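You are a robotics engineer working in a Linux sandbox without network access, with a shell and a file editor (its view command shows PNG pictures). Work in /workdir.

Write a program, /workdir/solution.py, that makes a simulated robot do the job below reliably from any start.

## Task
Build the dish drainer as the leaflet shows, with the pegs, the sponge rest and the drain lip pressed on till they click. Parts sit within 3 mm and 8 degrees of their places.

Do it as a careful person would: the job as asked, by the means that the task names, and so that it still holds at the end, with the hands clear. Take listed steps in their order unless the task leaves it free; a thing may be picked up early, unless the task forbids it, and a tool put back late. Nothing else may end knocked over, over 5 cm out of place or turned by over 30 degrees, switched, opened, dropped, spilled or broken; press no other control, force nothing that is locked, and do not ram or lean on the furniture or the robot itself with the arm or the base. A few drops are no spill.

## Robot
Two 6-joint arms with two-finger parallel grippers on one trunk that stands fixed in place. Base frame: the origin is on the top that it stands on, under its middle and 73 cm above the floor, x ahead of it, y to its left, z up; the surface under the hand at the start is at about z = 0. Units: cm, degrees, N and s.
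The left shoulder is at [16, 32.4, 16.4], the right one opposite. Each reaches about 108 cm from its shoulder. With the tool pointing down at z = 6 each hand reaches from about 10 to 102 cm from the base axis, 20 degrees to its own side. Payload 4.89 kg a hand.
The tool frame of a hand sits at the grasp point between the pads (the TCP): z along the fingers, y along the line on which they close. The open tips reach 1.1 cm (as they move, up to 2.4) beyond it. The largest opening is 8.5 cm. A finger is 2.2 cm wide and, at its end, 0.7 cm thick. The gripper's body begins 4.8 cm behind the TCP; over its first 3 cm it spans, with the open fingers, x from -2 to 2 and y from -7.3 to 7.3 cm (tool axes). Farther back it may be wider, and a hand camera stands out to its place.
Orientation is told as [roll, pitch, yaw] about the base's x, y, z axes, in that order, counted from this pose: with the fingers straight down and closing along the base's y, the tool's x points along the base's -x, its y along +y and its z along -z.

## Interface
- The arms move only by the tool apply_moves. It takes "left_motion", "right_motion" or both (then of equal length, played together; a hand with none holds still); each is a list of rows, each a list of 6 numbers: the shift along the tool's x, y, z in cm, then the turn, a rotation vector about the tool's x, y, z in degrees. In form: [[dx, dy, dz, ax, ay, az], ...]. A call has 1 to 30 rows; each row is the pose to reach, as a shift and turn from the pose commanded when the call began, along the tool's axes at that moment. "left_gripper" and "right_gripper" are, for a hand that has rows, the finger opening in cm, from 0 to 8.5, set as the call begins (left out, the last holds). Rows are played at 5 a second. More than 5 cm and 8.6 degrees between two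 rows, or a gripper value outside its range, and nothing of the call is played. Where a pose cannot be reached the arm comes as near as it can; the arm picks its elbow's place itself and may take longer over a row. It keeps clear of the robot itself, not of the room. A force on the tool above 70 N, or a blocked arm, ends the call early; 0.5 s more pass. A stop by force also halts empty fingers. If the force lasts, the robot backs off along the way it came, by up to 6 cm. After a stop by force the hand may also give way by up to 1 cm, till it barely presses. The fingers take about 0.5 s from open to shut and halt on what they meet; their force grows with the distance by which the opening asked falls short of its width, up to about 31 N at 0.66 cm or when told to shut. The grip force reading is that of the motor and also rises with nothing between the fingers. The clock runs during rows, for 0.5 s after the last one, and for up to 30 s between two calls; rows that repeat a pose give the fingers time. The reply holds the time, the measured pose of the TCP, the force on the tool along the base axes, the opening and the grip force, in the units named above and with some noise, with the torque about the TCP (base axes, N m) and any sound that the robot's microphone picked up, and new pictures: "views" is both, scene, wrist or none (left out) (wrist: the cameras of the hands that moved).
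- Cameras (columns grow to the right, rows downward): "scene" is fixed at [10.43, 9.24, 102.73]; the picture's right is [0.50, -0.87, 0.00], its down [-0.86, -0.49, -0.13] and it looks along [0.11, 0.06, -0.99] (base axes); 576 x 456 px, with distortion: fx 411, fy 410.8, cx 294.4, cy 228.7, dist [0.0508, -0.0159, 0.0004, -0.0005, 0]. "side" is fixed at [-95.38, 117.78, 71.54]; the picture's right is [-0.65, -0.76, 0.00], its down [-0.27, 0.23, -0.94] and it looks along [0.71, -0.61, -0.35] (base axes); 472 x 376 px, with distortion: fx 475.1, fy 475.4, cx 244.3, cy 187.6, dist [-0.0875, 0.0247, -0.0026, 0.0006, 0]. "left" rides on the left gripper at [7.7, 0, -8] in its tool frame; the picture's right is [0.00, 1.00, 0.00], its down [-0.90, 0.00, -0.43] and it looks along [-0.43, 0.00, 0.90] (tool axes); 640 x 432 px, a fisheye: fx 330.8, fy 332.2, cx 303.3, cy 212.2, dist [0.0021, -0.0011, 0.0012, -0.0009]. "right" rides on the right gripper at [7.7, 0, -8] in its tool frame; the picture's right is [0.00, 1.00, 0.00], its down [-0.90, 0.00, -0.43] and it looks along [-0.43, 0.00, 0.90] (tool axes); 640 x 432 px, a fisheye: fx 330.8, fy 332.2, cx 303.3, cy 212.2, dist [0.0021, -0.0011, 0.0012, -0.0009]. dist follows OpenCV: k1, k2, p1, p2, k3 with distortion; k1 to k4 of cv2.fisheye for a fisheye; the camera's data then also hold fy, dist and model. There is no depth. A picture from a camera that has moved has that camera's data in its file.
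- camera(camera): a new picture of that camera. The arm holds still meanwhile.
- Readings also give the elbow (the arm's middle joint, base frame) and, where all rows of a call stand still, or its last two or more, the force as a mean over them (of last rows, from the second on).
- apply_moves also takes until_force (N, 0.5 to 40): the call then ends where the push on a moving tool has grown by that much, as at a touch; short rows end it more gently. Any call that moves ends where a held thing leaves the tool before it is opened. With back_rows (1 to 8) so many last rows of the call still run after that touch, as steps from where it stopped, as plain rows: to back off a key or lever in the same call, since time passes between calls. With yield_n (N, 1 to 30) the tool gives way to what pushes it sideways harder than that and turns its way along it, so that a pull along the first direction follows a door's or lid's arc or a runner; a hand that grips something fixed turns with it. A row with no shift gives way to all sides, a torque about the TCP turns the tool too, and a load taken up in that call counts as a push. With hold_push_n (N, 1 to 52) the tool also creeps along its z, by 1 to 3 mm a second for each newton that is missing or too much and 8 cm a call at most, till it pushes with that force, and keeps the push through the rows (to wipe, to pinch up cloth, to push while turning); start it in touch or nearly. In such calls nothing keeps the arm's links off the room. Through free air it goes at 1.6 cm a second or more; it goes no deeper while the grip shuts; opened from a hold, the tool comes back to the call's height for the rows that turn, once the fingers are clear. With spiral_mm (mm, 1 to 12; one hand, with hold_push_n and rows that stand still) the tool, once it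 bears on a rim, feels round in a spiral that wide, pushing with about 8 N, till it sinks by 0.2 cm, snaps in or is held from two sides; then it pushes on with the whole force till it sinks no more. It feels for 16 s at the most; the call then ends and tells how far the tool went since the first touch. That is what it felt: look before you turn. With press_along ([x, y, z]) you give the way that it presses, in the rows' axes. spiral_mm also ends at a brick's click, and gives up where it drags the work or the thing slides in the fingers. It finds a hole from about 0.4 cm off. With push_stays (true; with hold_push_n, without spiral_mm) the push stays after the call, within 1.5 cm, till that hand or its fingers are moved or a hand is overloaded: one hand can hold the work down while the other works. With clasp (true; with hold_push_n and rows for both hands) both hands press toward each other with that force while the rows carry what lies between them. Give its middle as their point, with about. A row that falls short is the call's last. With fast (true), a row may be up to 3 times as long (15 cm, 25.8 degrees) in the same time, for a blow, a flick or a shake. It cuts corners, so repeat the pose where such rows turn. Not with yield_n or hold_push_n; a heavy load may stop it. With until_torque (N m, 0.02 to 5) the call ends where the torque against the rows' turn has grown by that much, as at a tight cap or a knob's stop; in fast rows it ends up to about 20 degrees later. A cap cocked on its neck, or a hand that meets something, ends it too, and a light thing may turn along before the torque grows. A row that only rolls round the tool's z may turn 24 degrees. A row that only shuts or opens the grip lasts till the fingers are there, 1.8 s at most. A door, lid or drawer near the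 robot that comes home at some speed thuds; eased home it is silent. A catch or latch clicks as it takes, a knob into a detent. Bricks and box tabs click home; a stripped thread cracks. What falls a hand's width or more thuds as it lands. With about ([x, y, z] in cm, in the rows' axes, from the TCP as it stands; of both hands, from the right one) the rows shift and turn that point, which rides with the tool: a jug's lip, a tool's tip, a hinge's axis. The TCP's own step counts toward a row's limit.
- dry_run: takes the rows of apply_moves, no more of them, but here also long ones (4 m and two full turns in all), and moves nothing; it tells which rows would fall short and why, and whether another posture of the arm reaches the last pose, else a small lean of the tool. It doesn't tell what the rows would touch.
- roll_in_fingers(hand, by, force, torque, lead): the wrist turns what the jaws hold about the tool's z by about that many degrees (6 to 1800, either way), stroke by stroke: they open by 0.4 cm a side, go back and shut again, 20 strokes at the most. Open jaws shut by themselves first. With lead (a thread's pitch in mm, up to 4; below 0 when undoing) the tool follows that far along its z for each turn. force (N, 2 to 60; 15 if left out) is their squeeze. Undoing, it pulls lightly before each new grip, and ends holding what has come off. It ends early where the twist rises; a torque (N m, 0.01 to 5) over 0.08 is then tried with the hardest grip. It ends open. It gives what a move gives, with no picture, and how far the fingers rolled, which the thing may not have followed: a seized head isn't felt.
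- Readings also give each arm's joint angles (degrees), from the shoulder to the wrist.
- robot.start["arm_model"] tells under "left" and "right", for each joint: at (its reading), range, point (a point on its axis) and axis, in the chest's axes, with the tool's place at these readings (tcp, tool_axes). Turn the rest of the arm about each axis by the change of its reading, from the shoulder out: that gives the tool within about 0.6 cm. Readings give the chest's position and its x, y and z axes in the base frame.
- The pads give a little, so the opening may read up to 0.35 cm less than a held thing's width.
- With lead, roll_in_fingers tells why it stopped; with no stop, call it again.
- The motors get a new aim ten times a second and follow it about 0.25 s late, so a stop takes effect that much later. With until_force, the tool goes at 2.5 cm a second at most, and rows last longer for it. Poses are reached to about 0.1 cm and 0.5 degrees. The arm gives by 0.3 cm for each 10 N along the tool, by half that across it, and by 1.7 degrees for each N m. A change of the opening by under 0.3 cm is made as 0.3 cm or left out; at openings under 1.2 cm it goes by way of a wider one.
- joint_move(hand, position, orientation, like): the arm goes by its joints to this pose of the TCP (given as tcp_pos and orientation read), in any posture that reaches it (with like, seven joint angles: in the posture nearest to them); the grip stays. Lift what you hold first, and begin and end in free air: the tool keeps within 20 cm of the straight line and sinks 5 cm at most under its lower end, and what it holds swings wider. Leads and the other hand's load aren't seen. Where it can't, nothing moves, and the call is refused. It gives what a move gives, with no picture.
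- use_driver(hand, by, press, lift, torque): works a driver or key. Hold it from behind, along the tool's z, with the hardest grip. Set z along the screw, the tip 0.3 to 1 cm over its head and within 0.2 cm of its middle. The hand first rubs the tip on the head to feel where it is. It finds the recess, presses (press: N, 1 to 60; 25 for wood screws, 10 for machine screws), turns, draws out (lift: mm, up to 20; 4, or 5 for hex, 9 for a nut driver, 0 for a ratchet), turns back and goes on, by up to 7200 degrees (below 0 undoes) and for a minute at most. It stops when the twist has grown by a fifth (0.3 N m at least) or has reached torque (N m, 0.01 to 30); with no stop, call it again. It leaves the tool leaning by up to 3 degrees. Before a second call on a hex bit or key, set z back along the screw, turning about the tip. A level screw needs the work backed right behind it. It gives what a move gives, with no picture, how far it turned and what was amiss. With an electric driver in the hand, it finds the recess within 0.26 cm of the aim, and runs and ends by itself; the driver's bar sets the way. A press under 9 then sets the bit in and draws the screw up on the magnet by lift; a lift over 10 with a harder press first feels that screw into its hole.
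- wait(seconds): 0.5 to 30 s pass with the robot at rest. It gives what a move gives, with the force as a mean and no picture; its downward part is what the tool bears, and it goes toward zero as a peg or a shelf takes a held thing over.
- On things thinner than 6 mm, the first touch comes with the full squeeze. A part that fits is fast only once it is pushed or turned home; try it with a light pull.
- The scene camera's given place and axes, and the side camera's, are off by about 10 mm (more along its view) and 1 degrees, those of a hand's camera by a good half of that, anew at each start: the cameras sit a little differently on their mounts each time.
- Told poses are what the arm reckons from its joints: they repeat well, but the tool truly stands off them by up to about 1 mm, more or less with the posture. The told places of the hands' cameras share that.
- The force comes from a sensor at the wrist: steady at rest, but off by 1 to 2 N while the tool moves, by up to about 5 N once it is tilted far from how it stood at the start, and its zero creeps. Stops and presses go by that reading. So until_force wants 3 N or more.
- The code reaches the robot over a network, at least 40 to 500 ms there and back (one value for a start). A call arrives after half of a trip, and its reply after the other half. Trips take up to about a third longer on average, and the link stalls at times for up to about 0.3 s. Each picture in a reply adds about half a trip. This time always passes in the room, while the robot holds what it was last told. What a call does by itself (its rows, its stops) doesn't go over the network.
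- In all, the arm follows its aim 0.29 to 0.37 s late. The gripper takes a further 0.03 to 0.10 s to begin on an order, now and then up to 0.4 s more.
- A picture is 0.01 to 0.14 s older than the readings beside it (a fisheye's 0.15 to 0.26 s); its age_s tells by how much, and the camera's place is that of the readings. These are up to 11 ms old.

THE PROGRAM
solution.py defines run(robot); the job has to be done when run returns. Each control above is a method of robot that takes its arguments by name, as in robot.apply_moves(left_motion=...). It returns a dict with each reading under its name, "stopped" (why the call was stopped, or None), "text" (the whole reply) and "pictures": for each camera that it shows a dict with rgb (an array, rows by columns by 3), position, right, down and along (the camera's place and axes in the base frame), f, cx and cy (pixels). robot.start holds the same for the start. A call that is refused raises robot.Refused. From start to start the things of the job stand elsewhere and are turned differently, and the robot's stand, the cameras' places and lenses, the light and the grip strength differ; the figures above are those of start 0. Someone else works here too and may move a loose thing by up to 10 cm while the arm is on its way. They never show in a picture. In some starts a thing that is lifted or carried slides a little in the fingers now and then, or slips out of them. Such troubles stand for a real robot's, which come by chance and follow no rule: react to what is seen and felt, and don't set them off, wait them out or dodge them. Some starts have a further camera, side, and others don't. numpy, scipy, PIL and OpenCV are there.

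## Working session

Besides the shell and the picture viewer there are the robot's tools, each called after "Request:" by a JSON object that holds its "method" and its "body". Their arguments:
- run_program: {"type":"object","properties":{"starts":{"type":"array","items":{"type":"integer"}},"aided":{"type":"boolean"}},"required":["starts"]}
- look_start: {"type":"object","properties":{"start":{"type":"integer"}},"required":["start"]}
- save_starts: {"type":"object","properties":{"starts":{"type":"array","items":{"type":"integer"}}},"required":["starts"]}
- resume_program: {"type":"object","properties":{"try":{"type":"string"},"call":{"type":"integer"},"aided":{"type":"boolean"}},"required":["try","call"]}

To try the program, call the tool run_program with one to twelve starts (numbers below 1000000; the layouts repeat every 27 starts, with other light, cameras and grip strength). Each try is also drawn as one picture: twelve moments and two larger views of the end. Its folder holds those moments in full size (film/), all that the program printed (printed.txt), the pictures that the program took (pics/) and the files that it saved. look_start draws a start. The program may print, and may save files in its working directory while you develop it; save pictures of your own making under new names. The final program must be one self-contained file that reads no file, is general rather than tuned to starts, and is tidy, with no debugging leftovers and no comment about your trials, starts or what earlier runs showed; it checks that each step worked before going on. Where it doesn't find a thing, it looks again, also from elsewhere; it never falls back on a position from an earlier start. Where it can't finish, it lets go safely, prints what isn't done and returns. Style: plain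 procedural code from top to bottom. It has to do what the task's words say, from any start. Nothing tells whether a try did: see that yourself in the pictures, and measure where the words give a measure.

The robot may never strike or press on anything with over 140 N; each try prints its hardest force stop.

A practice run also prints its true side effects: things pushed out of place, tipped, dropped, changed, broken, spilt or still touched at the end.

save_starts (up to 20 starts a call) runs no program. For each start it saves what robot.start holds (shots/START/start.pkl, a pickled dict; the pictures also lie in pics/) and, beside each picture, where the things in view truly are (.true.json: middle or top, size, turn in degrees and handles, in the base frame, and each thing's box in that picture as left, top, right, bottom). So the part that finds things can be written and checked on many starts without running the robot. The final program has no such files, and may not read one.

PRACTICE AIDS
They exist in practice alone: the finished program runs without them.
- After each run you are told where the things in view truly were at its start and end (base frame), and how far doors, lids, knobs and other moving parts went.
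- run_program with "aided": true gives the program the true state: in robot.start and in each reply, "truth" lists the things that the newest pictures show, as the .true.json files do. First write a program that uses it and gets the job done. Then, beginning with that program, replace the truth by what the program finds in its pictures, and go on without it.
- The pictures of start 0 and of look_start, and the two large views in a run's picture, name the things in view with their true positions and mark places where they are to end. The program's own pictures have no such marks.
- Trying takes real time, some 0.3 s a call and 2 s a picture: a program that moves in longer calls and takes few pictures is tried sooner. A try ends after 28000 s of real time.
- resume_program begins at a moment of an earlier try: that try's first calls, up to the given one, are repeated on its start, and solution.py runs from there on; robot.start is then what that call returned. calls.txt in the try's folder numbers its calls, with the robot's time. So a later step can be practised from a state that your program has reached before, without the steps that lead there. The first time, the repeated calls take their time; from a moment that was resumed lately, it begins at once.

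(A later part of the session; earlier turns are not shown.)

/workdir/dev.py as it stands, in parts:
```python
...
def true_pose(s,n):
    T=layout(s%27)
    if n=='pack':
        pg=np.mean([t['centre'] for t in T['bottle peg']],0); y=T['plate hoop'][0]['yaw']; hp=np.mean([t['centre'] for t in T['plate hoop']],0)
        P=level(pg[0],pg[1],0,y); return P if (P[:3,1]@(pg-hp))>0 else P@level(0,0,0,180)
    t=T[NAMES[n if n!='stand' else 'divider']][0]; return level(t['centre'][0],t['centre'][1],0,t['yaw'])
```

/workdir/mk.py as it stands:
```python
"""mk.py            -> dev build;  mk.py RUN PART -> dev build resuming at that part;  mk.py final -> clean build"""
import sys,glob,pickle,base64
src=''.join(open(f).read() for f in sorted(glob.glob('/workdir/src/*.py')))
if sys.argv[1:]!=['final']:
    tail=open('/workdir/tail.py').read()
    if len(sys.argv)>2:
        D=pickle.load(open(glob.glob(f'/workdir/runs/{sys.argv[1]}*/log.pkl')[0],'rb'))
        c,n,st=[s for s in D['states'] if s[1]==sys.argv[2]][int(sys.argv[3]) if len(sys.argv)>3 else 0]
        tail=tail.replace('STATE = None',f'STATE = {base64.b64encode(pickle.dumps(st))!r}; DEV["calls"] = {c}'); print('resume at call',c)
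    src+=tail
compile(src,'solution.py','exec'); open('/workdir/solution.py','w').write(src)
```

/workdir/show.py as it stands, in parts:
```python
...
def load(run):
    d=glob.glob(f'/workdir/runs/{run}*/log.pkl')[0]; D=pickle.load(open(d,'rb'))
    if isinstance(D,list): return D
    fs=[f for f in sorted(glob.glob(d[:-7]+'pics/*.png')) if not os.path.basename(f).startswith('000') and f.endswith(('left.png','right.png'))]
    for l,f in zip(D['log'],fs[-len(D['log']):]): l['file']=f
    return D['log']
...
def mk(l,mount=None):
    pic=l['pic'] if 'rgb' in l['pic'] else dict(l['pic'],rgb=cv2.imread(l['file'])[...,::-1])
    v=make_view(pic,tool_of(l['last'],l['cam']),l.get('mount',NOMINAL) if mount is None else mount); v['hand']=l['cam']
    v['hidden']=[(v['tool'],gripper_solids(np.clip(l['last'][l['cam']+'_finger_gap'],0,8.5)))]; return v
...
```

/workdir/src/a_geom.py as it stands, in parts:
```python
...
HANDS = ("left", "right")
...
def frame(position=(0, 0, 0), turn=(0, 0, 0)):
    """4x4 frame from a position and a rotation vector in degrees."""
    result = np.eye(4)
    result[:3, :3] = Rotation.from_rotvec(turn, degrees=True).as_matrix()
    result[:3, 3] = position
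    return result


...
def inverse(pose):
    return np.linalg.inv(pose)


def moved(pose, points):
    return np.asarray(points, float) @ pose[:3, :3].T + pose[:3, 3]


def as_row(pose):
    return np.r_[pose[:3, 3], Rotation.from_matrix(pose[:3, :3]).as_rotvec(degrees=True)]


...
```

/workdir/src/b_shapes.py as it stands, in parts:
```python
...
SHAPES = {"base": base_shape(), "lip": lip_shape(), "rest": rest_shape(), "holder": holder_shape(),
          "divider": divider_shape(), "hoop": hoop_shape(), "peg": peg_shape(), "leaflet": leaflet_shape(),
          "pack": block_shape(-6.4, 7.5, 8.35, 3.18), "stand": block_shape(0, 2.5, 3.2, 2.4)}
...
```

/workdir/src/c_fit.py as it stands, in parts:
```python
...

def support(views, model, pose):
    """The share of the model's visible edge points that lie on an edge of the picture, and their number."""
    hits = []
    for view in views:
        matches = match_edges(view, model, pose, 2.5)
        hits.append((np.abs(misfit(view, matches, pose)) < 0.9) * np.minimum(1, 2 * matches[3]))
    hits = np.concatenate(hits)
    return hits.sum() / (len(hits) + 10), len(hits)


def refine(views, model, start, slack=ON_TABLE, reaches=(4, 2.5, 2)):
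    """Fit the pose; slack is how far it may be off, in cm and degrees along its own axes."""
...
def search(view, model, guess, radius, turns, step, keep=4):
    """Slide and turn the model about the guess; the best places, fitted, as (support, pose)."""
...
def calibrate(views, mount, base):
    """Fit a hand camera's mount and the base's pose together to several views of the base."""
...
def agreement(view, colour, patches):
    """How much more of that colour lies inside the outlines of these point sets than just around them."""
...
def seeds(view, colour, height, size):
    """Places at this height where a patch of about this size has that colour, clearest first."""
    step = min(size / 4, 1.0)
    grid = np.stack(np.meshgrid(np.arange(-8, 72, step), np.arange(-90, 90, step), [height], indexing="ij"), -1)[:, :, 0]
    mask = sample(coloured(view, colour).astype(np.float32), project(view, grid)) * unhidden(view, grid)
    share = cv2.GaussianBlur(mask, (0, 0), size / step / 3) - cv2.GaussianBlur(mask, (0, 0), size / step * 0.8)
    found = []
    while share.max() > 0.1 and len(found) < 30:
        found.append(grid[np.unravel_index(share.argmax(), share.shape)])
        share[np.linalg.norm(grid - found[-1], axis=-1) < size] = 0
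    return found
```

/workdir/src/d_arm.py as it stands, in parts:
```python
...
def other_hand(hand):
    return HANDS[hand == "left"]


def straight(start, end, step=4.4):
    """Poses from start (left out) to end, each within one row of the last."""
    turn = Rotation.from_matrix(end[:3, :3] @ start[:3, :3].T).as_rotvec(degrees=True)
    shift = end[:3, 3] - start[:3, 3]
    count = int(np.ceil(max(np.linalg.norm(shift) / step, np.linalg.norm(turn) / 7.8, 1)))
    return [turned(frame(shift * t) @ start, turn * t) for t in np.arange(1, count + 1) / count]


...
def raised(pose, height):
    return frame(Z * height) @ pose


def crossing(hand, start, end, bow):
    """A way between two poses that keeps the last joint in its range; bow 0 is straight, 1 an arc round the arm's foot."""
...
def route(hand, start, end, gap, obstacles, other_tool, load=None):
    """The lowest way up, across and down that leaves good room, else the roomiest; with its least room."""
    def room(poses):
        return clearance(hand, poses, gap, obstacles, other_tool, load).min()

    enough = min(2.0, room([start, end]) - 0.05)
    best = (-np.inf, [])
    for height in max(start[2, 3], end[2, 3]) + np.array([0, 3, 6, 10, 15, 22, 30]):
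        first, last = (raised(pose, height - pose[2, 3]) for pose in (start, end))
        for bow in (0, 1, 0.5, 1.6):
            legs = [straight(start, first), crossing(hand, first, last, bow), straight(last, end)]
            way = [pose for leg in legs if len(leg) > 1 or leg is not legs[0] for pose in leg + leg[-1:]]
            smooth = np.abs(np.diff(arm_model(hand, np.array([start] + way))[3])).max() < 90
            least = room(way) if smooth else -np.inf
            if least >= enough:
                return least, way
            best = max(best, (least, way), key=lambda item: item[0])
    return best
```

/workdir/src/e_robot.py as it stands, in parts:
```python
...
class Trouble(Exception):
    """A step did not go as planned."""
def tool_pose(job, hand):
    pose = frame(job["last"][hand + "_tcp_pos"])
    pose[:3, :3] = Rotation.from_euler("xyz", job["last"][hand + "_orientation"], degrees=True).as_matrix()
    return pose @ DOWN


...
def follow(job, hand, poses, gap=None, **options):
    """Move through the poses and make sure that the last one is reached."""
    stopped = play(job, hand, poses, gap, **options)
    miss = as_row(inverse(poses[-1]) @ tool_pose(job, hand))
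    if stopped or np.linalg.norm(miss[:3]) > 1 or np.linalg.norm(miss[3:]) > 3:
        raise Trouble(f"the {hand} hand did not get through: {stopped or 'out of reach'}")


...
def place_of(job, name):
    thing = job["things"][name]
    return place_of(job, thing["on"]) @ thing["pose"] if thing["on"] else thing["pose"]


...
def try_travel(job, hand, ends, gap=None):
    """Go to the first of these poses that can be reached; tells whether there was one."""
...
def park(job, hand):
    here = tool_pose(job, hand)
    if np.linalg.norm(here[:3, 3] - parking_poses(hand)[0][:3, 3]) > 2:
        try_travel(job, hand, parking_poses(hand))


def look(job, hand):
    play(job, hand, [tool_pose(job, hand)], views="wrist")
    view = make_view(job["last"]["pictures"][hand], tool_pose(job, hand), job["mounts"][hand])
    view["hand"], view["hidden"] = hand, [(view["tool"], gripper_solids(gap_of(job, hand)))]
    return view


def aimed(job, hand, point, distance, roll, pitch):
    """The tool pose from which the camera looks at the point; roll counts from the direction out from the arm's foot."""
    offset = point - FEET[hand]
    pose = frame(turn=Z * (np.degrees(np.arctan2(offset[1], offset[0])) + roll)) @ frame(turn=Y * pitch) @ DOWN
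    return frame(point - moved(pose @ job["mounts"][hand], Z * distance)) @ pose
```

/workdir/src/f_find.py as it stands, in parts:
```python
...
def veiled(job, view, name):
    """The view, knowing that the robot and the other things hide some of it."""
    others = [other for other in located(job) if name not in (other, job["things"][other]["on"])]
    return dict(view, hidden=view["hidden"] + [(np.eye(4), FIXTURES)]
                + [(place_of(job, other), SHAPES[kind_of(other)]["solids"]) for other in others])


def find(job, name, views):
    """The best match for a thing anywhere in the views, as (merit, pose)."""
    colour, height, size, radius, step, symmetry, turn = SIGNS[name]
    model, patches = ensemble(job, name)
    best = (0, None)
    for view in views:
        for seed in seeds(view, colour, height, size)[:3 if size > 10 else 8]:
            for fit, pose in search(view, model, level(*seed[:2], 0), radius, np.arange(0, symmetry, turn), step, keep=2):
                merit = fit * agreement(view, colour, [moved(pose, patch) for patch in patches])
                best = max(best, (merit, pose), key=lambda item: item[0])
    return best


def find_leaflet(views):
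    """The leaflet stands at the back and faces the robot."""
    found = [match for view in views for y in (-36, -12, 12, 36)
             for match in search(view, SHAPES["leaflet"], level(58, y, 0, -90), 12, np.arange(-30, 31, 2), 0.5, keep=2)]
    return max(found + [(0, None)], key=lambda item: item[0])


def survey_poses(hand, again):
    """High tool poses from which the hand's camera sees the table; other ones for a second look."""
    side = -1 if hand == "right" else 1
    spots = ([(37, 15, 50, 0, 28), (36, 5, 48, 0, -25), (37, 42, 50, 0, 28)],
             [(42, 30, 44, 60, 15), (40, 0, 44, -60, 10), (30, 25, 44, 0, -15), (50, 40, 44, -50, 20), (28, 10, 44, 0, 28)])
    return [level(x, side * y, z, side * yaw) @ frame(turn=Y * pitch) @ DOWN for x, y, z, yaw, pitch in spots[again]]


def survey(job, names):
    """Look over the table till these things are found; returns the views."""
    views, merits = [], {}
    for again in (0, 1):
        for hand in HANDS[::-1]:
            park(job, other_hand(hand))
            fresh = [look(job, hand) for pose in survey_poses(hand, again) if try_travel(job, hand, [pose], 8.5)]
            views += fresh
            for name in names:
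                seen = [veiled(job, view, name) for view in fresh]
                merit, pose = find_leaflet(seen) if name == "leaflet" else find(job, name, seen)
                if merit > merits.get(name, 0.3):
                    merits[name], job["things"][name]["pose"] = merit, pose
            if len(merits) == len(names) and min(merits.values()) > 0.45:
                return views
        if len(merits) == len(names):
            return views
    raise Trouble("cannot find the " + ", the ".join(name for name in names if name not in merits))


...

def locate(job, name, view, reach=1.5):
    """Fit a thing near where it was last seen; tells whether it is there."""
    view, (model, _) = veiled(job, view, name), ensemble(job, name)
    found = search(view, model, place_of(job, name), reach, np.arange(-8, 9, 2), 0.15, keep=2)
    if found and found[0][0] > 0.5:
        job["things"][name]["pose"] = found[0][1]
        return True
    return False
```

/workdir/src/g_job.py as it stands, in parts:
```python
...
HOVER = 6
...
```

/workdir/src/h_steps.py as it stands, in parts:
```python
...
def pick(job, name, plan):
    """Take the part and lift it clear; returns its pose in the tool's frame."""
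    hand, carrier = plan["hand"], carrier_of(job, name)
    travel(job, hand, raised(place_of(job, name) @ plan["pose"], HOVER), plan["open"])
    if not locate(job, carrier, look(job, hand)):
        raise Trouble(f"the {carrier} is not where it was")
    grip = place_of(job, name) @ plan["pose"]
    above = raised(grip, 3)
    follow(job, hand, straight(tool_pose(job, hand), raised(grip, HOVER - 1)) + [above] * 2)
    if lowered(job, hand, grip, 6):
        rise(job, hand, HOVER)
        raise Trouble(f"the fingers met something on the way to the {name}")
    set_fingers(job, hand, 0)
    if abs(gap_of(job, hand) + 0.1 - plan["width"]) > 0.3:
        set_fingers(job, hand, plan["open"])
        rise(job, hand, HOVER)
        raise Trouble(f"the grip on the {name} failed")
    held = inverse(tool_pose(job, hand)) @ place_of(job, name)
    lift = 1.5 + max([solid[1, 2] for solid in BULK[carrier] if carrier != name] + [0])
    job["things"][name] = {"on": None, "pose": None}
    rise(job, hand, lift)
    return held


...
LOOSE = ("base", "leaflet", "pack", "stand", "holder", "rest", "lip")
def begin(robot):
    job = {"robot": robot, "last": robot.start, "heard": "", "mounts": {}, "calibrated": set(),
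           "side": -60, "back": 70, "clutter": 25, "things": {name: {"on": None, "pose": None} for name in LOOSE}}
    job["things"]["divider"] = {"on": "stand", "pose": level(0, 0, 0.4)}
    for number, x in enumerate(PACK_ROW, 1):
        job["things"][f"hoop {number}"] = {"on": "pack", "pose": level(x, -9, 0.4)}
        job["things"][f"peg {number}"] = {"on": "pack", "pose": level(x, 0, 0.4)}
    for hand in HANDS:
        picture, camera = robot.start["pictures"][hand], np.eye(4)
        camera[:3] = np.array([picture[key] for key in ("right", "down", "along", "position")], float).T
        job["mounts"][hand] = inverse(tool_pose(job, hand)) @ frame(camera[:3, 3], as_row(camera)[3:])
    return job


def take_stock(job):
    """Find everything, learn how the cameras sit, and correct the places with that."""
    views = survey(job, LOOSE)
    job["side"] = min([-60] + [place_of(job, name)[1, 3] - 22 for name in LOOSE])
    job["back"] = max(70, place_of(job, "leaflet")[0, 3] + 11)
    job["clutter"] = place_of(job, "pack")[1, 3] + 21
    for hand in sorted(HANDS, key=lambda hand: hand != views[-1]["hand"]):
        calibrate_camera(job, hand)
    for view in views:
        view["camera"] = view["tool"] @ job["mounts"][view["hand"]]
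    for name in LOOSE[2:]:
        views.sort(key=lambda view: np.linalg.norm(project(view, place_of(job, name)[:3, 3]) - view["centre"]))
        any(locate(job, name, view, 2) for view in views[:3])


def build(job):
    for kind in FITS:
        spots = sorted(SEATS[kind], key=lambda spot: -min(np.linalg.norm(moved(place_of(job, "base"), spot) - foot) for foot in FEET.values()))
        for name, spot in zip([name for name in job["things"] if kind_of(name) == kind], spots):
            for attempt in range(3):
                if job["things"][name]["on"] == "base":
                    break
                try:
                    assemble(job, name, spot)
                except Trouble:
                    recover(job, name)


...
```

View /workdir/v/a.png

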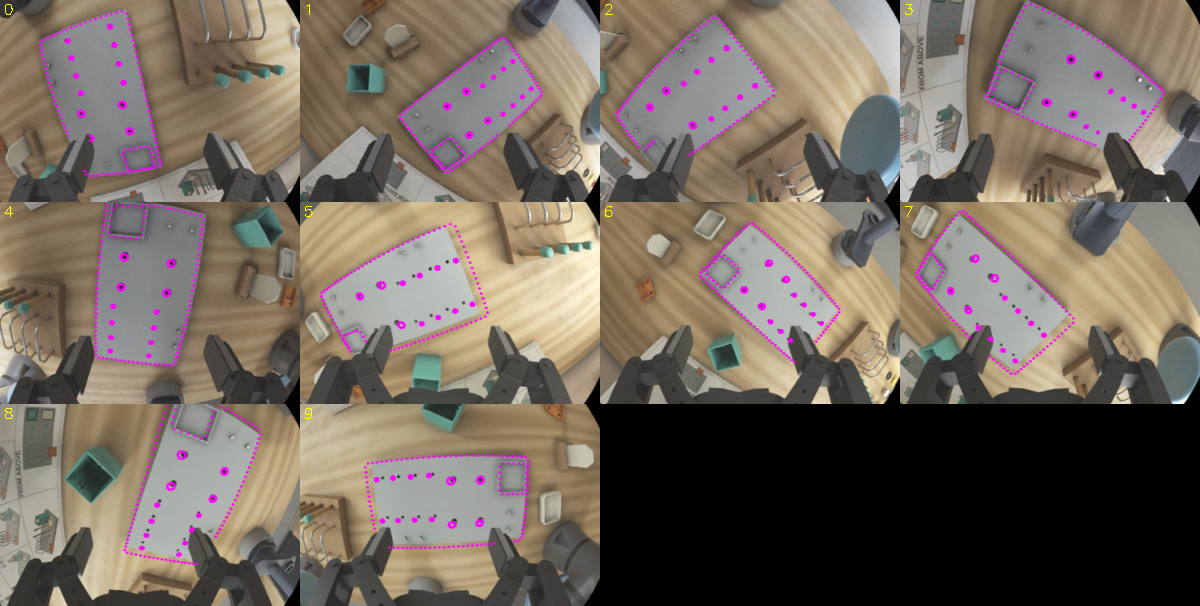

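```bash
cd /workdir && python - <<'E'
p='src/f_find.py'; s=open(p).read()
a=s.index('def survey(job, names):'); b=s.index('def locate(')
s=s[:a]+'''def survey(job, names, views=()):
    """Look over the table till these things are found, beginning with the given views; returns the newest views."""
    merits = {}
    for again, hand in [(None, None)] + [(again, hand) for again in (0, 1) for hand in HANDS[::-1]]:
        if hand:
            park(job, other_hand(hand))
            views = [look(job, hand) for pose in survey_poses(hand, again) if try_travel(job, hand, [pose], 8.5)]
        for name in [name for name in names if merits.get(name, 0) < 0.5]:
            seen = [veiled(job, dict(view, camera=view["tool"] @ job["mounts"][view["hand"]]), name) for view in views]
            merit, pose = find_leaflet(seen) if name == "leaflet" else find(job, name, seen)
            if merit > merits.get(name, 0.3):
                merits[name], job["things"][name]["pose"] = merit, pose
        if len(merits) == len(names) and (min(merits.values()) > 0.45 or hand == "left"):
            return views
    raise Trouble("cannot find the " + ", the ".join(name for name in names if name not in merits))


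def calibrate_camera(job, hand):
    """Look at the base from several sides to learn how the hand's camera really sits."""
    park(job, other_hand(hand))
    base, model, views = place_of(job, "base"), SHAPES["base"], []
    middle = moved(base, (-2, 0, 2))
    for roll, pitch, distance, aside in ((-90, 10, 28, 9), (-25, 25, 35, -9), (-25, 15, 28, 11), (40, 0, 27, -9), (110, 10, 29, 0)):
        ends = [aimed(job, hand, middle, distance + more, roll + turn, pitch + lean) @ frame(Y * aside)
                for more in (0, 5, 12) for lean in (0, -15, 15) for turn in (0, 20, -20)]
        if try_travel(job, hand, ends, 8.5):
            view = veiled(job, look(job, hand), "base")
            fits = [refine([view], model, pose, np.full(6, 1.5), (5, 4, 2.5, 2)) for height in np.arange(-2, 2.1, 0.8)
                    for _, pose in search(view, model, raised(base, height), 3.5, np.arange(-3, 4), 0.25, keep=1)]
            fit, view["base"] = best_of((support([view], model, pose)[0], pose) for pose in fits)
            views += [view] * int(fit > 0.55)
    if len(views) < 3:
        raise Trouble("the base is not where it was")
    job["mounts"][hand], job["things"]["base"]["pose"] = calibrate(views, job["mounts"][hand], base)


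'''+s[b:]
s=s.replace("return max(found + [(0, None)], key=lambda item: item[0])","return best_of(found)")
s=s.replace('''    best = (0, None)
    for view in views:''','''    found = []
    for view in views:''').replace('''                merit = fit * agreement(view, colour, [moved(pose, patch) for patch in patches])
                best = max(best, (merit, pose), key=lambda item: item[0])
    return best''','''                found.append((fit * agreement(view, colour, [moved(pose, patch) for patch in patches]), pose))
    return best_of(found)''')
open(p,'w').write(s)
p='src/c_fit.py'; s=open(p).read()
s=s.replace('''def support(views''','''def best_of(found):
    """Of (merit, pose) pairs the one with the most merit."""
    return max(found, key=lambda item: item[0], default=(0, None))


def support(views''')
open(p,'w').write(s)
p='src/d_arm.py'; s=open(p).read()
s=s.replace('''            legs = [straight(start, first), crossing(hand, first, last, bow), straight(last, end)]
            way = [pose for leg in legs if len(leg) > 1 or leg is not legs[0] for pose in leg + leg[-1:]]
''','''            way = straight(start, first) + [first] + crossing(hand, first, last, bow) + [last] + straight(last, end) + [end]
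''')
open(p,'w').write(s)
p='src/h_steps.py'; s=open(p).read()
a=s.index('def take_stock('); b=s.index('def build(')
s=s[:a]+'''def take_stock(job):
    """Find the base and the leaflet, learn how the cameras sit, and then find the parts."""
    views = survey(job, LOOSE[:2])
    job["back"] = max(70, place_of(job, "leaflet")[0, 3] + 11)
    for hand in HANDS[::-1]:
        calibrate_camera(job, hand)
    survey(job, LOOSE[2:], views)
    job["side"] = min([-60] + [place_of(job, name)[1, 3] - 22 for name in LOOSE])
    job["clutter"] = place_of(job, "pack")[1, 3] + 21


'''+s[b:]
s=s.replace(', "calibrated": set(),',',')
s=s.replace('''    above = raised(grip, 3)
    follow(job, hand, straight(tool_pose(job, hand), raised(grip, HOVER - 1)) + [above] * 2)
''','''    follow(job, hand, straight(tool_pose(job, hand), raised(grip, HOVER - 1)))
''')
open(p,'w').write(s)
E
cat > t6.py <<'E'
from show import *
for s in (6,9,11):
    L=load(f'011_start{s}')
    for hand in HANDS:
        views=[]; t0=time.time(); model=SHAPES['base']
        for l in L:
            if 'calib' not in l['tag'] or l['cam']!=hand: continue
            v=mk(l); job=l['state']; base=job['things']['base']['pose']; view=veiled(job,v,'base'); mount=l['mount']
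            fits = [refine([view], model, pose, np.full(6, 1.5), (5, 4, 2.5, 2)) for height in np.arange(-2, 2.1, 0.8)
                    for _, pose in search(view, model, raised(base, height), 3.5, np.arange(-3, 4), 0.25, keep=1)]
            fit, view["base"] = best_of((support([view], model, pose)[0], pose) for pose in fits); views.append(view)
            print('  ',[round(float(support([view], model, pose)[0]),2) for pose in fits],as_row(inverse(base)@view['base']))
        if views:
            m,b=calibrate(views,mount,base); print(s,hand,as_row(inverse(mount)@m),as_row(b),support(views,model,b),as_row(true_pose(s,'base')),time.time()-t0)
E
python t6.py
```

```text
   [0.32, 0.51, 0.94, 0.94, 0.5, 0.49] [-1.706  0.779  0.06   0.039  0.418 -0.009]
   [0.94, 0.94, 0.94, 0.94, 0.94, 0.34] [-1.337 -0.167 -0.228 -0.547  0.279  0.214]
   [0.26, 0.95, 0.95, 0.95, 0.41, 0.36] [-1.282  0.022 -0.001 -0.423  0.188  0.061]
   [0.31, 0.34, 0.94, 0.94, 0.94, 0.27] [-0.305 -0.004  0.057 -0.356 -0.174 -0.047]
   [0.36, 0.96, 0.96, 0.96, 0.94, 0.31] [-0.056  0.952  0.048  0.018 -0.469  0.072]
6 left [ 0.369 -0.397 -0.178  0.377  0.448 -0.336] [ 29.112   2.663   0.      0.      0.    -12.603] (np.float32(0.9817131), 1085) [ 29.1   2.7   0.    0.    0.  -13. ] 2.507477045059204
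   [0.28, 0.31, 0.9, 0.9, 0.9, 0.32] [-0.102  0.489  0.619 -0.026  0.577  0.016]
   [0.28, 0.92, 0.92, 0.92, 0.92, 0.92] [-0.458  0.156  0.664 -0.442  0.304  0.042]
   [0.29, 0.35, 0.94, 0.94, 0.94, 0.43] [-0.452  0.198  0.642 -0.449  0.291  0.066]
   [0.29, 0.29, 0.94, 0.94, 0.94, 0.34] [-0.29  -0.451  0.597 -0.566 -0.349  0.062]
   [0.26, 0.27, 0.95, 0.95, 0.95, 0.45] [ 0.187 -0.404  0.666  0.072 -0.594  0.018]
6 right [-0.458 -0.32   0.647 -0.635  0.037  0.162] [ 29.066   2.678   0.      0.      0.    -12.71 ] (np.float32(0.96827036), 1066) [ 29.1   2.7   0.    0.    0.  -13. ] 2.425340414047241
   [0.26, 0.93, 0.93, 0.93, 0.93, 0.42] [-1.007  0.035  0.343 -0.262  0.29  -0.073]
   [0.24, 0.92, 0.92, 0.92, 0.92, 0.37] [-0.576 -0.291  0.258 -0.415  0.055 -0.003]
   [0.26, 0.35, 0.94, 0.94, 0.94, 0.35] [-0.752 -0.235  0.389 -0.325 -0.126 -0.   ]
   [0.28, 0.26, 0.94, 0.94, 0.38, 0.34] [-0.522 -0.193  0.276 -0.222 -0.118 -0.193]
   [0.26, 0.32, 0.93, 0.93, 0.93, 0.38] [-0.426  0.264  0.307  0.267 -0.105 -0.085]
9 left [ 0.114  0.012  0.317  0.073  0.376 -0.234] [ 24.367 -10.691   0.     -0.     -0.    -96.722] (np.float32(0.96841484), 1103) [ 24.3 -10.7   0.   -0.   -0.  -97. ] 2.372736692428589
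   [0.94, 0.94, 0.92, 0.28, 0.26, 0.25] [ 0.245 -0.118 -1.656 -0.375  0.108  0.012]
   [0.92, 0.92, 0.92, 0.84, 0.32, 0.29] [ 0.328 -0.395 -1.521 -0.468  0.097 -0.114]
   [0.92, 0.92, 0.38, 0.36, 0.27, 0.27] [ 0.241 -0.156 -1.644 -0.344  0.028 -0.027]
   [0.95, 0.95, 0.95, 0.31, 0.21, 0.22] [-0.271 -0.239 -1.506 -0.625 -0.28  -0.019]
   [0.94, 0.94, 0.94, 0.29, 0.26, 0.25] [ 0.042 -0.285 -1.649 -0.428 -0.433 -0.059]
9 right [ 0.241  0.177 -1.551 -0.263 -0.293 -0.137] [ 24.175 -10.79    0.     -0.     -0.    -96.716] (np.float32(0.966934), 1049) [ 24.3 -10.7   0.   -0.   -0.  -97. ] 2.3880560398101807
   [0.25, 0.36, 0.96, 0.96, 0.96, 0.96] [-2.348  0.265  0.878  0.496  1.027 -0.32 ]
   [0.26, 0.25, 0.95, 0.94, 0.95, 0.95] [-1.814 -0.677  1.353 -0.612  0.783 -0.435]
   [0.28, 0.33, 0.68, 0.94, 0.94, 0.94] [-1.722 -0.721  0.929 -0.624  0.808 -0.242]
   [0.28, 0.31, 0.4, 0.95, 0.95, 0.43] [-0.711 -1.102  0.841 -0.917  0.073 -0.15 ]
   [0.25, 0.27, 0.45, 0.95, 0.95, 0.95] [-0.008  0.591  0.979 -0.035 -1.027 -0.243]
11 left [-0.045  0.454  1.23  -0.778 -0.723  0.163] [  25.546  -10.535    0.      -0.      -0.    -176.528] (np.float32(0.98218155), 1071) [  25.5  -10.6    0.    -0.    -0.  -176. ] 2.446462869644165
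```

```bash
cd /workdir && python mk.py
```

```text
(no output)
```

Request:
{"method": "run_program", "body": {"starts": [10,6,9]}}

```text
start 10: the program ran to its end; ended at 561 s after 240 calls; force stops 0; side effects: none; picture: runs/012_start10/film.png
truly, at the start (base frame, cm): drainer base middle [25.5, -9.3, 1.5], turned -91.0 degrees; plate hoop middle [29.6, 23.9, 4.8], turned -70.0 degrees; plate hoop middle [30.8, 20.5, 4.8], turned -70.0 degrees; plate hoop middle [32.1, 17.2, 4.8], turned -70.0 degrees; plate hoop middle [33.3, 13.8, 4.8], turned -70.0 degrees; cutlery holder middle [43.2, -3.0, 4.3], turned 135.0 degrees; cutlery divider middle [36.3, -31.9, 5.4], turned -87.0 degrees; bottle peg middle [38.0, 27.1, 6.3], turned 110.0 degrees; bottle peg middle [39.3, 23.7, 6.3], turned 110.0 degrees; bottle peg middle [40.5, 20.3, 6.3], turned 110.0 degrees; bottle peg middle [41.8, 16.9, 6.3], turned 110.0 degrees; sponge rest middle [35.2, -44.7, 1.4], turned 49.0 degrees; drain lip middle [50.9, -44.1, 0.8], turned 149.0 degrees; drainer leaflet middle [60.7, -8.4, 13.3], turned -89.0 degrees; slotted block middle [36.3, -31.9, 1.2], turned -87.0 degrees; packing block middle [33.8, 19.8, 1.6], turned -70.0 degrees
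truly, at the end (base frame, cm): drainer base middle [25.5, -9.4, 1.5], turned -91.0 degrees; plate hoop middle [27.2, 1.0, 5.0], turned -91.0 degrees; plate hoop middle [27.4, -2.3, 6.4], turned -92.0 degrees; plate hoop middle [27.3, 4.4, 5.0], turned -92.0 degrees; plate hoop middle [27.1, -5.8, 5.0], turned -91.0 degrees; cutlery holder middle [30.5, -21.6, 6.6], turned 179.0 degrees; cutlery divider middle [29.6, -21.6, 13.5], turned -91.0 degrees; bottle peg middle [29.9, -9.8, 6.5], turned 89.0 degrees; bottle peg middle [21.5, -9.6, 6.5], turned 90.0 degrees; bottle peg middle [29.9, -15.3, 6.5], turned 89.0 degrees; bottle peg middle [23.2, -12.8, 6.6], turned 72.0 degrees; sponge rest middle [20.7, -21.5, 3.4], turned 88.0 degrees; drain lip middle [16.4, -0.5, 2.8], turned -91.0 degrees
[ 19   59.0] TROUBLE None in travel no clear way for the left hand
[ 19   59.0] TROUBLE None in travel no clear way for the left hand
[240  560.5] END cpu 44

start 6: the program ran to its end; ended at 700 s after 255 calls; force stops 0; side effects: none; picture: runs/012_start6/film.png
truly, at the start (base frame, cm): drainer base middle [29.1, 2.7, 1.5], turned -13.0 degrees; plate hoop middle [24.3, 34.3, 4.8], turned -104.0 degrees; plate hoop middle [23.5, 30.8, 4.8], turned -104.0 degrees; plate hoop middle [22.6, 27.3, 4.8], turned -104.0 degrees; plate hoop middle [21.7, 23.8, 4.8], turned -104.0 degrees; cutlery holder middle [40.6, -19.9, 4.3], turned 128.0 degrees; cutlery divider middle [29.1, -20.0, 5.4], turned -112.0 degrees; bottle peg middle [33.1, 32.1, 6.3], turned 76.0 degrees; bottle peg middle [32.2, 28.6, 6.3], turned 76.0 degrees; bottle peg middle [31.3, 25.1, 6.3], turned 76.0 degrees; bottle peg middle [30.4, 21.6, 6.3], turned 76.0 degrees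; sponge rest middle [33.7, -33.1, 1.4], turned 86.0 degrees; drain lip middle [24.7, -36.6, 0.8], turned 79.0 degrees; drainer leaflet middle [60.4, 5.9, 13.3], turned -88.0 degrees; packing block middle [25.5, 28.4, 1.6], turned -104.0 degrees; slotted block middle [29.1, -20.0, 1.2], turned -112.0 degrees
truly, at the end (base frame, cm): drainer base middle [29.2, 2.5, 1.5], turned -13.0 degrees; plate hoop middle [26.0, 4.7, 5.0], turned 167.0 degrees; plate hoop middle [22.9, 5.4, 5.1], turned 167.0 degrees; plate hoop middle [20.5, 4.0, 6.0], turned 172.0 degrees; plate hoop middle [16.0, 7.0, 5.0], turned 168.0 degrees; cutlery holder middle [42.1, 4.5, 6.3], turned 77.0 degrees; cutlery divider middle [46.8, -5.1, 2.8], turned -171.0 degrees; bottle peg middle [34.0, -2.8, 6.5], turned -13.0 degrees; bottle peg middle [35.9, 5.5, 6.5], turned 17.0 degrees; bottle peg middle [28.7, -1.7, 6.5], turned -13.0 degrees; bottle peg middle [30.6, 6.8, 6.5], turned 17.0 degrees; sponge rest middle [40.1, -4.6, 3.4], turned 168.0 degrees; drain lip middle [18.6, -4.6, 2.8], turned -13.0 degrees
[255  699.4] END cpu 48

start 9: the program ran to its end; ended at 997 s after 344 calls; force stops 0; side effects: none; picture: runs/012_start9/film.png
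truly, at the start (base frame, cm): drainer base middle [24.3, -10.7, 1.5], turned -97.0 degrees; plate hoop middle [21.9, 29.4, 4.8], turned -104.0 degrees; plate hoop middle [21.0, 25.9, 4.8], turned -104.0 degrees; plate hoop middle [20.1, 22.4, 4.8], turned -104.0 degrees; plate hoop middle [19.3, 19.0, 4.8], turned -104.0 degrees; cutlery holder middle [41.8, -12.0, 4.3], turned 144.0 degrees; cutlery divider middle [31.3, -40.1, 5.4], turned -89.0 degrees; bottle peg middle [30.6, 27.3, 6.3], turned 76.0 degrees; bottle peg middle [29.7, 23.8, 6.3], turned 76.0 degrees; bottle peg middle [28.9, 20.3, 6.3], turned 76.0 degrees; bottle peg middle [28.0, 16.8, 6.3], turned 76.0 degrees; sponge rest middle [19.3, -34.2, 1.4], turned 93.0 degrees; drain lip middle [44.0, -39.7, 0.8], turned 62.0 degrees; drainer leaflet middle [60.1, -6.6, 13.3], turned -90.0 degrees; slotted block middle [31.3, -40.1, 1.2], turned -89.0 degrees; packing block middle [23.1, 23.6, 1.6], turned -104.0 degrees
truly, at the end (base frame, cm): drainer base middle [24.3, -10.8, 1.5], turned -97.0 degrees; plate hoop middle [27.0, -0.9, 5.1], turned 83.0 degrees; plate hoop middle [27.4, 2.7, 5.0], turned -97.0 degrees; plate hoop middle [26.6, -4.0, 5.0], turned -97.0 degrees; plate hoop middle [26.2, -7.4, 5.0], turned -97.0 degrees; cutlery holder middle [27.6, -23.5, 6.3], turned 173.0 degrees; cutlery divider middle [7.2, -25.0, 0.2], turned 54.0 degrees; bottle peg middle [28.7, -11.7, 6.5], turned -7.0 degrees; bottle peg middle [-0.9, 12.3, 0.7], turned 101.0 degrees; bottle peg middle [28.9, 20.3, 6.3], turned 76.0 degrees; bottle peg middle [28.0, 16.8, 6.3], turned 76.0 degrees; sponge rest middle [19.3, -34.2, 1.4], turned 93.0 degrees; drain lip middle [16.1, -1.0, 2.8], turned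 -97.0 degrees
[ 19   58.2] TROUBLE None in travel no clear way for the left hand
[ 19   58.2] TROUBLE None in travel no clear way for the left hand
[ 63  216.6] TROUBLE rest in travel no clear way for the left hand
[ 70  236.7] TROUBLE rest in travel no clear way for the left hand
[ 77  256.6] TROUBLE rest in travel no clear way for the left hand
[ 89  293.0] TROUBLE holder in pick the holder is not where it was
[101  329.2] TROUBLE holder in pick the holder is not where it was
[260  695.0] TROUBLE peg 3 in travel no clear way for the right hand
[274  748.6] TROUBLE peg 3 in travel no clear way for the right hand
[288  799.1] TROUBLE peg 3 in travel no clear way for the right hand
[302  849.9] TROUBLE peg 4 in travel no clear way for the right hand
[316  899.8] TROUBLE peg 4 in travel no clear way for the right hand
[330  949.9] TROUBLE peg 4 in travel no clear way for the right hand
[344  997.3] END cpu 189
```

```bash
cd /workdir; cat > lg.py <<'E'
import sys,re,glob
t=open(glob.glob(f'/workdir/runs/{sys.argv[1]}*/full.txt')[0]).read().split('\n'); a=int(sys.argv[2]) if len(sys.argv)>2 else 0; b=int(sys.argv[3]) if len(sys.argv)>3 else 9999
for l in t:
    m=re.match(r'\[ *(\d+) +[\d.]+\] (.*)',l)
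    if m and a<=int(m[1])<=b:
        x=m[2]
        x=re.sub(r'stopped in row \d+ \(\w+ hand\): ','',x); x=x.replace('the force on the tool changed by as much as was asked','TOUCH'); x=re.sub(r'; the commanded pose.*?(heard|$)',r' \1',x)
        x=re.sub(r"array\(|[(),'{}]|_gripper|hold_|_n\b|_force|it sank and bears again. or is ",'',x); x=re.sub(r' +',' ',x).replace('[ ','[').replace(' ]',']').replace(' 0. ',' 0 ').replace(' 0.]',' 0]')
        print(m[1],x.strip()[:170])
E
python lg.py 012_start10 55 150
```

```text
56 held [-0.15 0.04 0.07 0.42 -1.67 0.24] tip [-0.24 0.02 0.07] sup 0.56 117
56 locate base True [25.44 -9.2 0 -91.13 0] moved [-0.07 0.03 0.06] sup 0.87 128
58 held [0.01 0 -0.02 -0.02 -0.03 0.02] tip [0.01 0 -0.02] sup 0.51 117
58 locate base True [25.39 -9.22 0 -91.09 0] moved [0.03 -0.05 0.04] sup 0.90 129
60 r until: 4 p [20.51 -21.56 5.79] F [-0.6 -0.1 -0.8] gap 5.6 | TOUCH
61 r push: 28 spiral_mm: 3 p [20.59 -21.45 4.93] F [-0.82 0.08 8.4] gap 5.6 | held from two sides heard snap
62 r push: 28 p [20.63 -21.45 4.84] F [-6.22 -3.28 24.22] gap 5.6 |
65 ===== holder cpu 27
67 locate holder True [43.01 -2.94 0 45.51 0] moved [-0.18 -0.06 1.21] sup 0.75 162
69 locate holder True [43. -3.02 0 44.91 0] moved [-0.07 -0.05 -0.6] sup 0.66 163
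69 pick holder right lean 0 w 5.6 cost 3.3
71 locate holder True [43. -2.94 0 45.64 0] moved [0.06 0.06 0.73] sup 0.75 177
73 r until: 6 p [42.94 -2.97 8.29] F [0.14 0.23 0.29] gap 7.12 |
74 r right: 0.0 p [42.93 -2.97 8.32] F [-0.49 0.19 2.09] gap 5.6 |
77 held [-0.01 0.11 0.01 0.37 0.18 -0.1] tip [0.02 0.06 0.01] sup 0.59 170
77 locate base True [25.32 -9.31 0 -91.27 0] moved [0.09 -0.06 -0.18] sup 0.90 109
79 r until: 4 p [29.88 -21.63 10.3] F [0.2 0.6 0.6] gap 5.6 | TOUCH
80 r push: 6 p [29.91 -21.63 10.29] F [-0.72 -0.32 4.94] gap 5.6 |
83 ===== divider cpu 28
83 pick divider right lean 0 w 0.4 cost 1.3
85 locate stand True [36.26 -31.78 0 92.68 0] moved [0.02 -0.13 -0.7] sup 0.77 125
87 r until: 6 p [36.27 -31.75 11.28] F [0.5 0.09 0.03] gap 1.96 |
88 r right: 0.0 p [36.27 -31.75 11.28] F [0.49 0.12 0.28] gap 0.36 |
91 held [0.33 0.1 0.02 0.59 0.37 -0.29] tip [0.39 -0.01 0.02] sup 0.89 108
91 locate base True [25.35 -9.32 0 -91.27 0] moved [0. 0.02 0] sup 0.94 180
93 held [-0.04 -0. 0.01 0 0.3 0.03] tip [0.02 -0. 0.01] sup 0.90 109
93 locate base True [25.35 -9.27 0 -91.25 0] moved [-0.05 0 0.02] sup 0.94 175
95 r until: 4 p [30.22 -21.58 21.58] F [-0.2 0.0 -0.4] gap 0.4 | TOUCH
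96 r push: 10 spiral_mm: 3 p [30.44 -21.65 20.7] F [0.2 0.18 7.17] gap 0.4 | held from two sides
97 r push: 6 p [30.43 -21.61 20.61] F [0.82 -0.15 4.76] gap 0.36 |
100 ===== hoop 1 cpu 29
101 pick hoop 1 left lean 0 w 0.6 cost 0.8
103 locate pack True [39.72 21.97 0 -69.59 0] moved [0.05 -0.05 -0.3] sup 0.53 431
105 l until: 6 p [29.4 23.93 10.61] F [-0.21 -0.36 -0.24] gap 2.12 |
106 l left: 0.0 p [29.4 23.93 10.62] F [-0.14 -0.42 0.01] gap 0.6 |
109 held [-0.07 0.05 0.01 0.25 0.09 -0.22] tip [-0.05 0 0.01] sup 0.42 65
109 locate base True [25.31 -9.29 0 -91.3 0] moved [0.02 -0.04 -0.05] sup 0.80 179
111 l until: 4 p [27.03 1.02 10.79] F [0.2 -0.4 1.6] gap 0.6 | TOUCH
112 l push: 6 p [27.04 0.98 10.79] F [-0.88 -0.18 5.27] gap 0.6 |
115 ===== hoop 2 cpu 29
115 pick hoop 2 left lean 0 w 0.6 cost 0.8
117 locate pack True [39.72 21.97 0 -69.74 0] moved [-0.01 -0.01 -0.14] sup 0.58 346
119 l until: 6 p [30.66 20.51 10.5] F [-0.65 -0.7 -0.06] gap 2.08 |
120 l left: 0.0 p [30.66 20.51 10.51] F [-1.05 -0.6 0.43] gap 0.6 |
123 held [0.16 -0.04 -0. -0.17 -1.11 0.15] tip [-0.04 -0.01 -0.01] sup 0.65 51
123 locate base True [25.31 -9.27 0 -91.26 0] moved [-0.02 0 0.03] sup 0.88 174
125 held [-0.01 0.04 0.02 0.14 1.19 -0.54] tip [0.2 0.02 0.02] sup 0.71 73
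125 locate base True [25.32 -9.28 0 -91.27 0] moved [0.01 0.01 -0.01] sup 0.82 175
127 held [-0.21 0 0.02 0 2.31 -0.07] tip [0.2 0 0.01] sup 0.71 75
127 locate base True [25.33 -9.27 0 -91.31 0] moved [-0.01 0.01 -0.04] sup 0.83 174
129 held [0.27 0 0.6 0.19 -1.67 0.04] tip [-0.03 -0.03 0.6] sup 0.63 72
129 locate base True [25.31 -9.27 0 -91.31 0] moved [-0. -0.02 -0.01] sup 0.80 174
132 l until: 4 p [27.2 -2.31 12.07] F [-0.2 -1.0 0.4] gap 0.56 | TOUCH
133 l push: 6 p [27.21 -2.34 12.06] F [-0.88 -0.28 4.93] gap 0.56 |
136 ===== hoop 3 cpu 30
136 pick hoop 3 left lean 0 w 0.6 cost 0.8
138 locate pack True [39.72 21.99 0 -69.7 0] moved [-0.02 0.01 0.04] sup 0.59 277
140 l until: 6 p [31.88 17.19 10.52] F [0.17 -0.33 -0.04] gap 2.08 |
141 l left: 0.0 p [31.87 17.19 10.53] F [0.09 -0.39 0.18] gap 0.6 |
144 held [0.06 0.02 0.03 0.25 0.91 -0.34] tip [0.22 -0.02 0.03] sup 0.68 61
144 locate base True [25.31 -9.29 0 -91.33 0] moved [0.03 -0.01 -0.01] sup 0.83 150
146 held [0.05 0.04 0.02 0.17 0.62 -0.5] tip [0.16 0.01 0.02] sup 0.70 74
146 locate base True [25.31 -9.26 0 -91.32 0] moved [-0.03 -0. 0.01] sup 0.74 150
148 l until: 4 p [27.25 4.47 12.1] F [0.1 -0.9 0.0] gap 0.56 | TOUCH
149 l push: 10 spiral_mm: 3 p [27.06 4.33 10.64] F [0.08 -0.4 6.03] gap 0.56 | held from two sides
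150 l push: 6 p [27.07 4.29 10.64] F [-0.61 0.32 4.95] gap 0.56 |
```

```bash
cd /workdir && python lg.py 012_start10 151 240 | grep -vE "locate base|until: 6|====="; echo; python lg.py 012_start6 60 175 | grep -vE "locate base|until: 6|====="; python show.py 012_start10 "[67,69,71,77,82,91,99,123,129,135,144,146]" 4
```

```text
153 pick hoop 4 left lean 0 w 0.6 cost 0.8
155 locate pack True [39.73 22.03 0 -69.61 0] moved [-0.03 0.02 0.08] sup 0.63 218
158 l left: 0.0 p [33.18 13.83 10.56] F [0.29 -0.37 0.5] gap 0.6 |
161 held [0.15 0.04 -0. -0.13 -1.01 -0.81] tip [-0.03 0.06 -0.] sup 0.63 70
163 held [0.06 0 0. 0.06 0.38 -0.06] tip [0.13 -0.01 0] sup 0.69 70
165 held [-0.06 0 0.02 0.04 1.08 -0.04] tip [0.14 -0. 0.02] sup 0.70 75
167 held [-0.08 -0.02 0.04 -0.28 1.66 -0.01] tip [0.22 0.03 0.03] sup 0.64 76
170 l until: 4 p [26.98 -5.77 12.25] F [0.3 0.0 -0.9] gap 0.6 | TOUCH
171 l push: 10 spiral_mm: 3 p [26.9 -5.93 10.68] F [-0.03 -0.14 6.07] gap 0.6 | held from two sides
172 l push: 6 p [26.9 -5.95 10.68] F [-0.49 0.38 5.11] gap 0.6 |
175 pick peg 1 left lean 0 w 1.6 cost 1.3
177 locate pack True [39.74 21.97 0 -69.45 0] moved [0.05 -0.01 0.16] sup 0.59 211
180 l left: 0.0 p [37.85 27.1 12.76] F [-0.61 -0.16 0.53] gap 1.56 |
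183 held [0.02 0.05 -0.02 -0.31 -0.07 -0.01] tip [0. 0.12 -0.02] sup 0.79 61
185 l until: 4 p [29.74 -9.66 13.95] F [-0.8 -0.9 -0.4] gap 1.56 | TOUCH
186 l push: 28 p [29.86 -9.78 12.12] F [-0.42 -0.23 13.83] gap 1.52 | heard snap
189 pick peg 2 left lean 0 w 1.6 cost 1.3
191 locate pack True [39.78 21.98 0 -69.49 0] moved [0.01 0.04 -0.04] sup 0.55 218
194 l left: 0.0 p [39.21 23.64 12.8] F [0.38 -0.38 0.82] gap 1.56 |
197 held [0.1 0.01 0.12 0.13 -0.28 0] tip [0.04 -0.02 0.12] sup 0.71 60
199 l until: 4 p [21.38 -9.51 13.99] F [0.1 0.7 -2.9] gap 1.52 | TOUCH
200 l push: 28 p [21.51 -9.71 12.38] F [0.02 -0.25 13.95] gap 1.52 | heard snap
203 pick peg 3 left lean 0 w 1.6 cost 1.4
205 locate pack True [39.71 22.02 0 -69.42 0] moved [-0.06 -0.05 0.07] sup 0.59 175
208 l left: 0.0 p [40.34 20.33 12.75] F [-0.33 -0.53 0.64] gap 1.56 |
211 held [0.07 -0.03 -0.15 -0.63 -0.35 -0.] tip [-0. 0.11 -0.15] sup 0.76 61
213 l until: 4 p [29.73 -15.19 13.72] F [-0.4 -0.4 -2.7] gap 1.56 | TOUCH
214 l push: 28 p [29.9 -15.35 12.08] F [-0.24 -0.47 13.84] gap 1.52 | heard snap
217 pick peg 4 left lean 0 w 1.6 cost 1.1
219 locate pack True [39.73 22.04 0 -69.37 0] moved [-0.01 0.02 0.05] sup 0.56 123
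222 l left: 0.0 p [41.56 16.98 12.75] F [0.26 -0.37 0.58] gap 1.56 |
225 held [-0.04 -0.08 0.02 -0.32 0.07 -0.] tip [-0.03 -0.01 0.02] sup 0.66 61
227 held [-0.07 0 0.04 0.07 1.33 -0.02] tip [0.22 -0.01 0.04] sup 0.70 61
229 held [-0.08 0 0.08 -0.06 0.89 -0.01] tip [0.11 0.02 0.08] sup 0.73 62
231 held [-0.07 -0.03 0 -0.31 1.76 -0.] tip [0.31 0.04 -0.01] sup 0.59 61
234 l until: 4 p [21.24 -14.72 14.26] F [0.0 0.1 -0.2] gap 1.52 | TOUCH
235 l push: 28 spiral_mm: 3 p [21.47 -14.92 14.04] F [-0.21 0.45 7.62] gap 1.52 |
236 l push: 28 p [21.49 -15.06 12.73] F [-1.41 0.72 18.35] gap 1.48 |
240 END cpu 44

61 r until: 4 p [18.89 -3.24 5.42] F [-1.0 0.5 -0.8] gap 5.4 | TOUCH
62 r push: 28 spiral_mm: 3 p [18.86 -3.44 4.73] F [-1.76 0.11 7.5] gap 5.4 | held from two sides heard snap
63 r push: 28 p [18.86 -3.45 4.72] F [-4.88 -2.3 23.95] gap 5.4 |
66 pick rest right lean 0 w 5.6 cost 3.3
68 locate rest True [33.76 -33.09 0 85.63 0] moved [0.16 0.23 1.09] sup 0.54 124
71 r right: 0.0 p [33.8 -33.06 3.05] F [-0.44 0.53 2.31] gap 5.59 |
74 held [0.02 -0.01 -0.04 0.29 0.04 1.63] tip [0.02 -0.02 -0.04] sup 0.45 117
76 held [-0. 0.01 0 0.27 -0.04 -0.01] tip [-0. -0.01 0] sup 0.51 117
78 r until: 4 p [40.05 -4.38 5.7] F [0.2 0.6 -1.0] gap 5.59 | TOUCH
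79 r push: 28 spiral_mm: 3 p [40.03 -4.54 5.02] F [-1.4 1.34 7.52] gap 5.59 | held from two sides heard snap
80 r push: 28 p [40.07 -4.55 5.01] F [-7.99 -3.79 23.86] gap 5.59 |
85 locate holder True [40.55 -19.82 0 37.79 0] moved [-0.05 0.2 -1.71] sup 0.64 168
87 locate holder True [40.55 -19.86 0 38.05 0] moved [-0.02 -0.03 0.26] sup 0.74 173
87 pick holder right lean 0 w 5.6 cost 3.3
89 locate holder True [40.58 -19.84 0 37.87 0] moved [0.03 -0. -0.18] sup 0.56 177
92 r right: 0.0 p [40.67 -19.85 8.3] F [-0.45 0.21 1.81] gap 5.59 |
95 held [-0.09 -0.06 0.05 0.02 0.6 0.36] tip [-0. -0.06 0.05] sup 0.55 177
97 held [0.05 0.01 0 0.16 -0.56 0.21] tip [-0.03 -0.01 0.01] sup 0.59 175
99 r until: 4 p [42.03 4.56 10.34] F [0.5 0.6 1.0] gap 5.59 | TOUCH
100 r push: 6 p [42.07 4.57 10.32] F [-0.43 -0.28 4.64] gap 5.59 |
103 pick divider right lean 0 w 0.4 cost 1.7
105 locate stand True [29.05 -19.94 0 68.08 0] moved [0.16 -0.02 -0.99] sup 0.72 122
108 r right: 0.0 p [29.08 -19.97 11.2] F [0.12 0.43 0.51] gap 0.36 |
111 held [0.54 -0.03 -0.45 0.24 0.26 -0.35] tip [0.58 -0.07 -0.45] sup 0.71 96
113 held [-0.02 0.02 -0.03 0.15 0.23 -0.2] tip [0.02 -0.01 -0.04] sup 0.75 89
115 r until: 4 p [42.17 5.17 21.3] F [0.1 0.3 0.7] gap 0.36 | TOUCH
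116 r push: 10 spiral_mm: 3 p [42.45 5.16 21.21] F [-0.25 0.28 7.55] gap 0.36 |
117 r push: 6 p [42.5 5.14 21.23] F [-1.29 0.85 6.0] gap 0.36 |
121 pick hoop 1 left lean 0 w 0.6 cost 1.4
124 locate pack True [31.74 26.81 0 -104.08 0] moved [-0.01 0.01 -0.24] sup 0.61 487
127 l left: 0.0 p [24.37 34.28 10.5] F [-0.1 -0.12 0.74] gap 0.55 |
130 held [-0.12 -0.02 0.06 -0.13 0.72 -0.1] tip [0.01 0.01 0.06] sup 0.74 56
132 l until: 4 p [26.07 4.68 10.67] F [-0.2 -0.2 1.5] gap 0.55 | TOUCH
133 l push: 6 p [26.11 4.66 10.66] F [-0.51 0.56 4.71] gap 0.55 |
136 pick hoop 2 left lean 0 w 0.6 cost 1.5
138 locate pack True [31.73 26.81 0 -104.1 0] moved [0.01 -0.01 -0.01] sup 0.67 424
141 l left: 0.0 p [23.43 30.75 10.58] F [0.21 0.03 0.87] gap 0.6 |
144 held [-0.25 0.06 0.06 0.29 1.74 -0.13] tip [0.06 0 0.05] sup 0.72 57
146 held [0.03 0 -0.01 0.07 0.04 0.06] tip [0.04 -0.01 -0.01] sup 0.64 57
148 held [-0.08 0.01 0.02 0.1 0.29 -0.02] tip [-0.03 -0.01 0.02] sup 0.69 57
150 l until: 4 p [22.72 5.18 10.91] F [0.2 0.8 1.1] gap 0.6 | TOUCH
151 l push: 6 p [22.73 5.2 10.89] F [0.16 1.73 4.71] gap 0.6 |
154 pick hoop 3 left lean 10 w 0.6 cost 1.9
156 locate pack True [31.79 26.85 0 -104.06 0] moved [-0.05 0.05 0.04] sup 0.57 239
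159 l left: 0.0 p [22.94 27.24 10.55] F [-0.8 0.36 0.7] gap 0.6 |
162 held [0.51 0.1 0.22 0.44 -2.61 0.72] tip [0.05 0 0.14] sup 0.54 48
164 held [0.23 0.02 0.14 0.21 -0.87 -0.05] tip [0.07 -0.02 0.12] sup 0.57 45
166 held [0.63 0.02 0.18 0.4 -0.15 -0.13] tip [0.6 -0.05 0.18] sup 0.57 42
168 held [0.14 -0. 0.03 0.02 -0.59 0.03] tip [0.03 -0. 0.03] sup 0.56 41
171 l until: 4 p [18.87 4.3 12.34] F [0.5 1.0 -0.7] gap 0.6 | TOUCH
172 l push: 10 spiral_mm: 3 p [18.72 4.09 11.99] F [0.63 1.4 6.93] gap 0.6 |
173 l push: 6 p [18.75 4.03 11.98] F [1.43 2.57 5.44] gap 0.6 |
```

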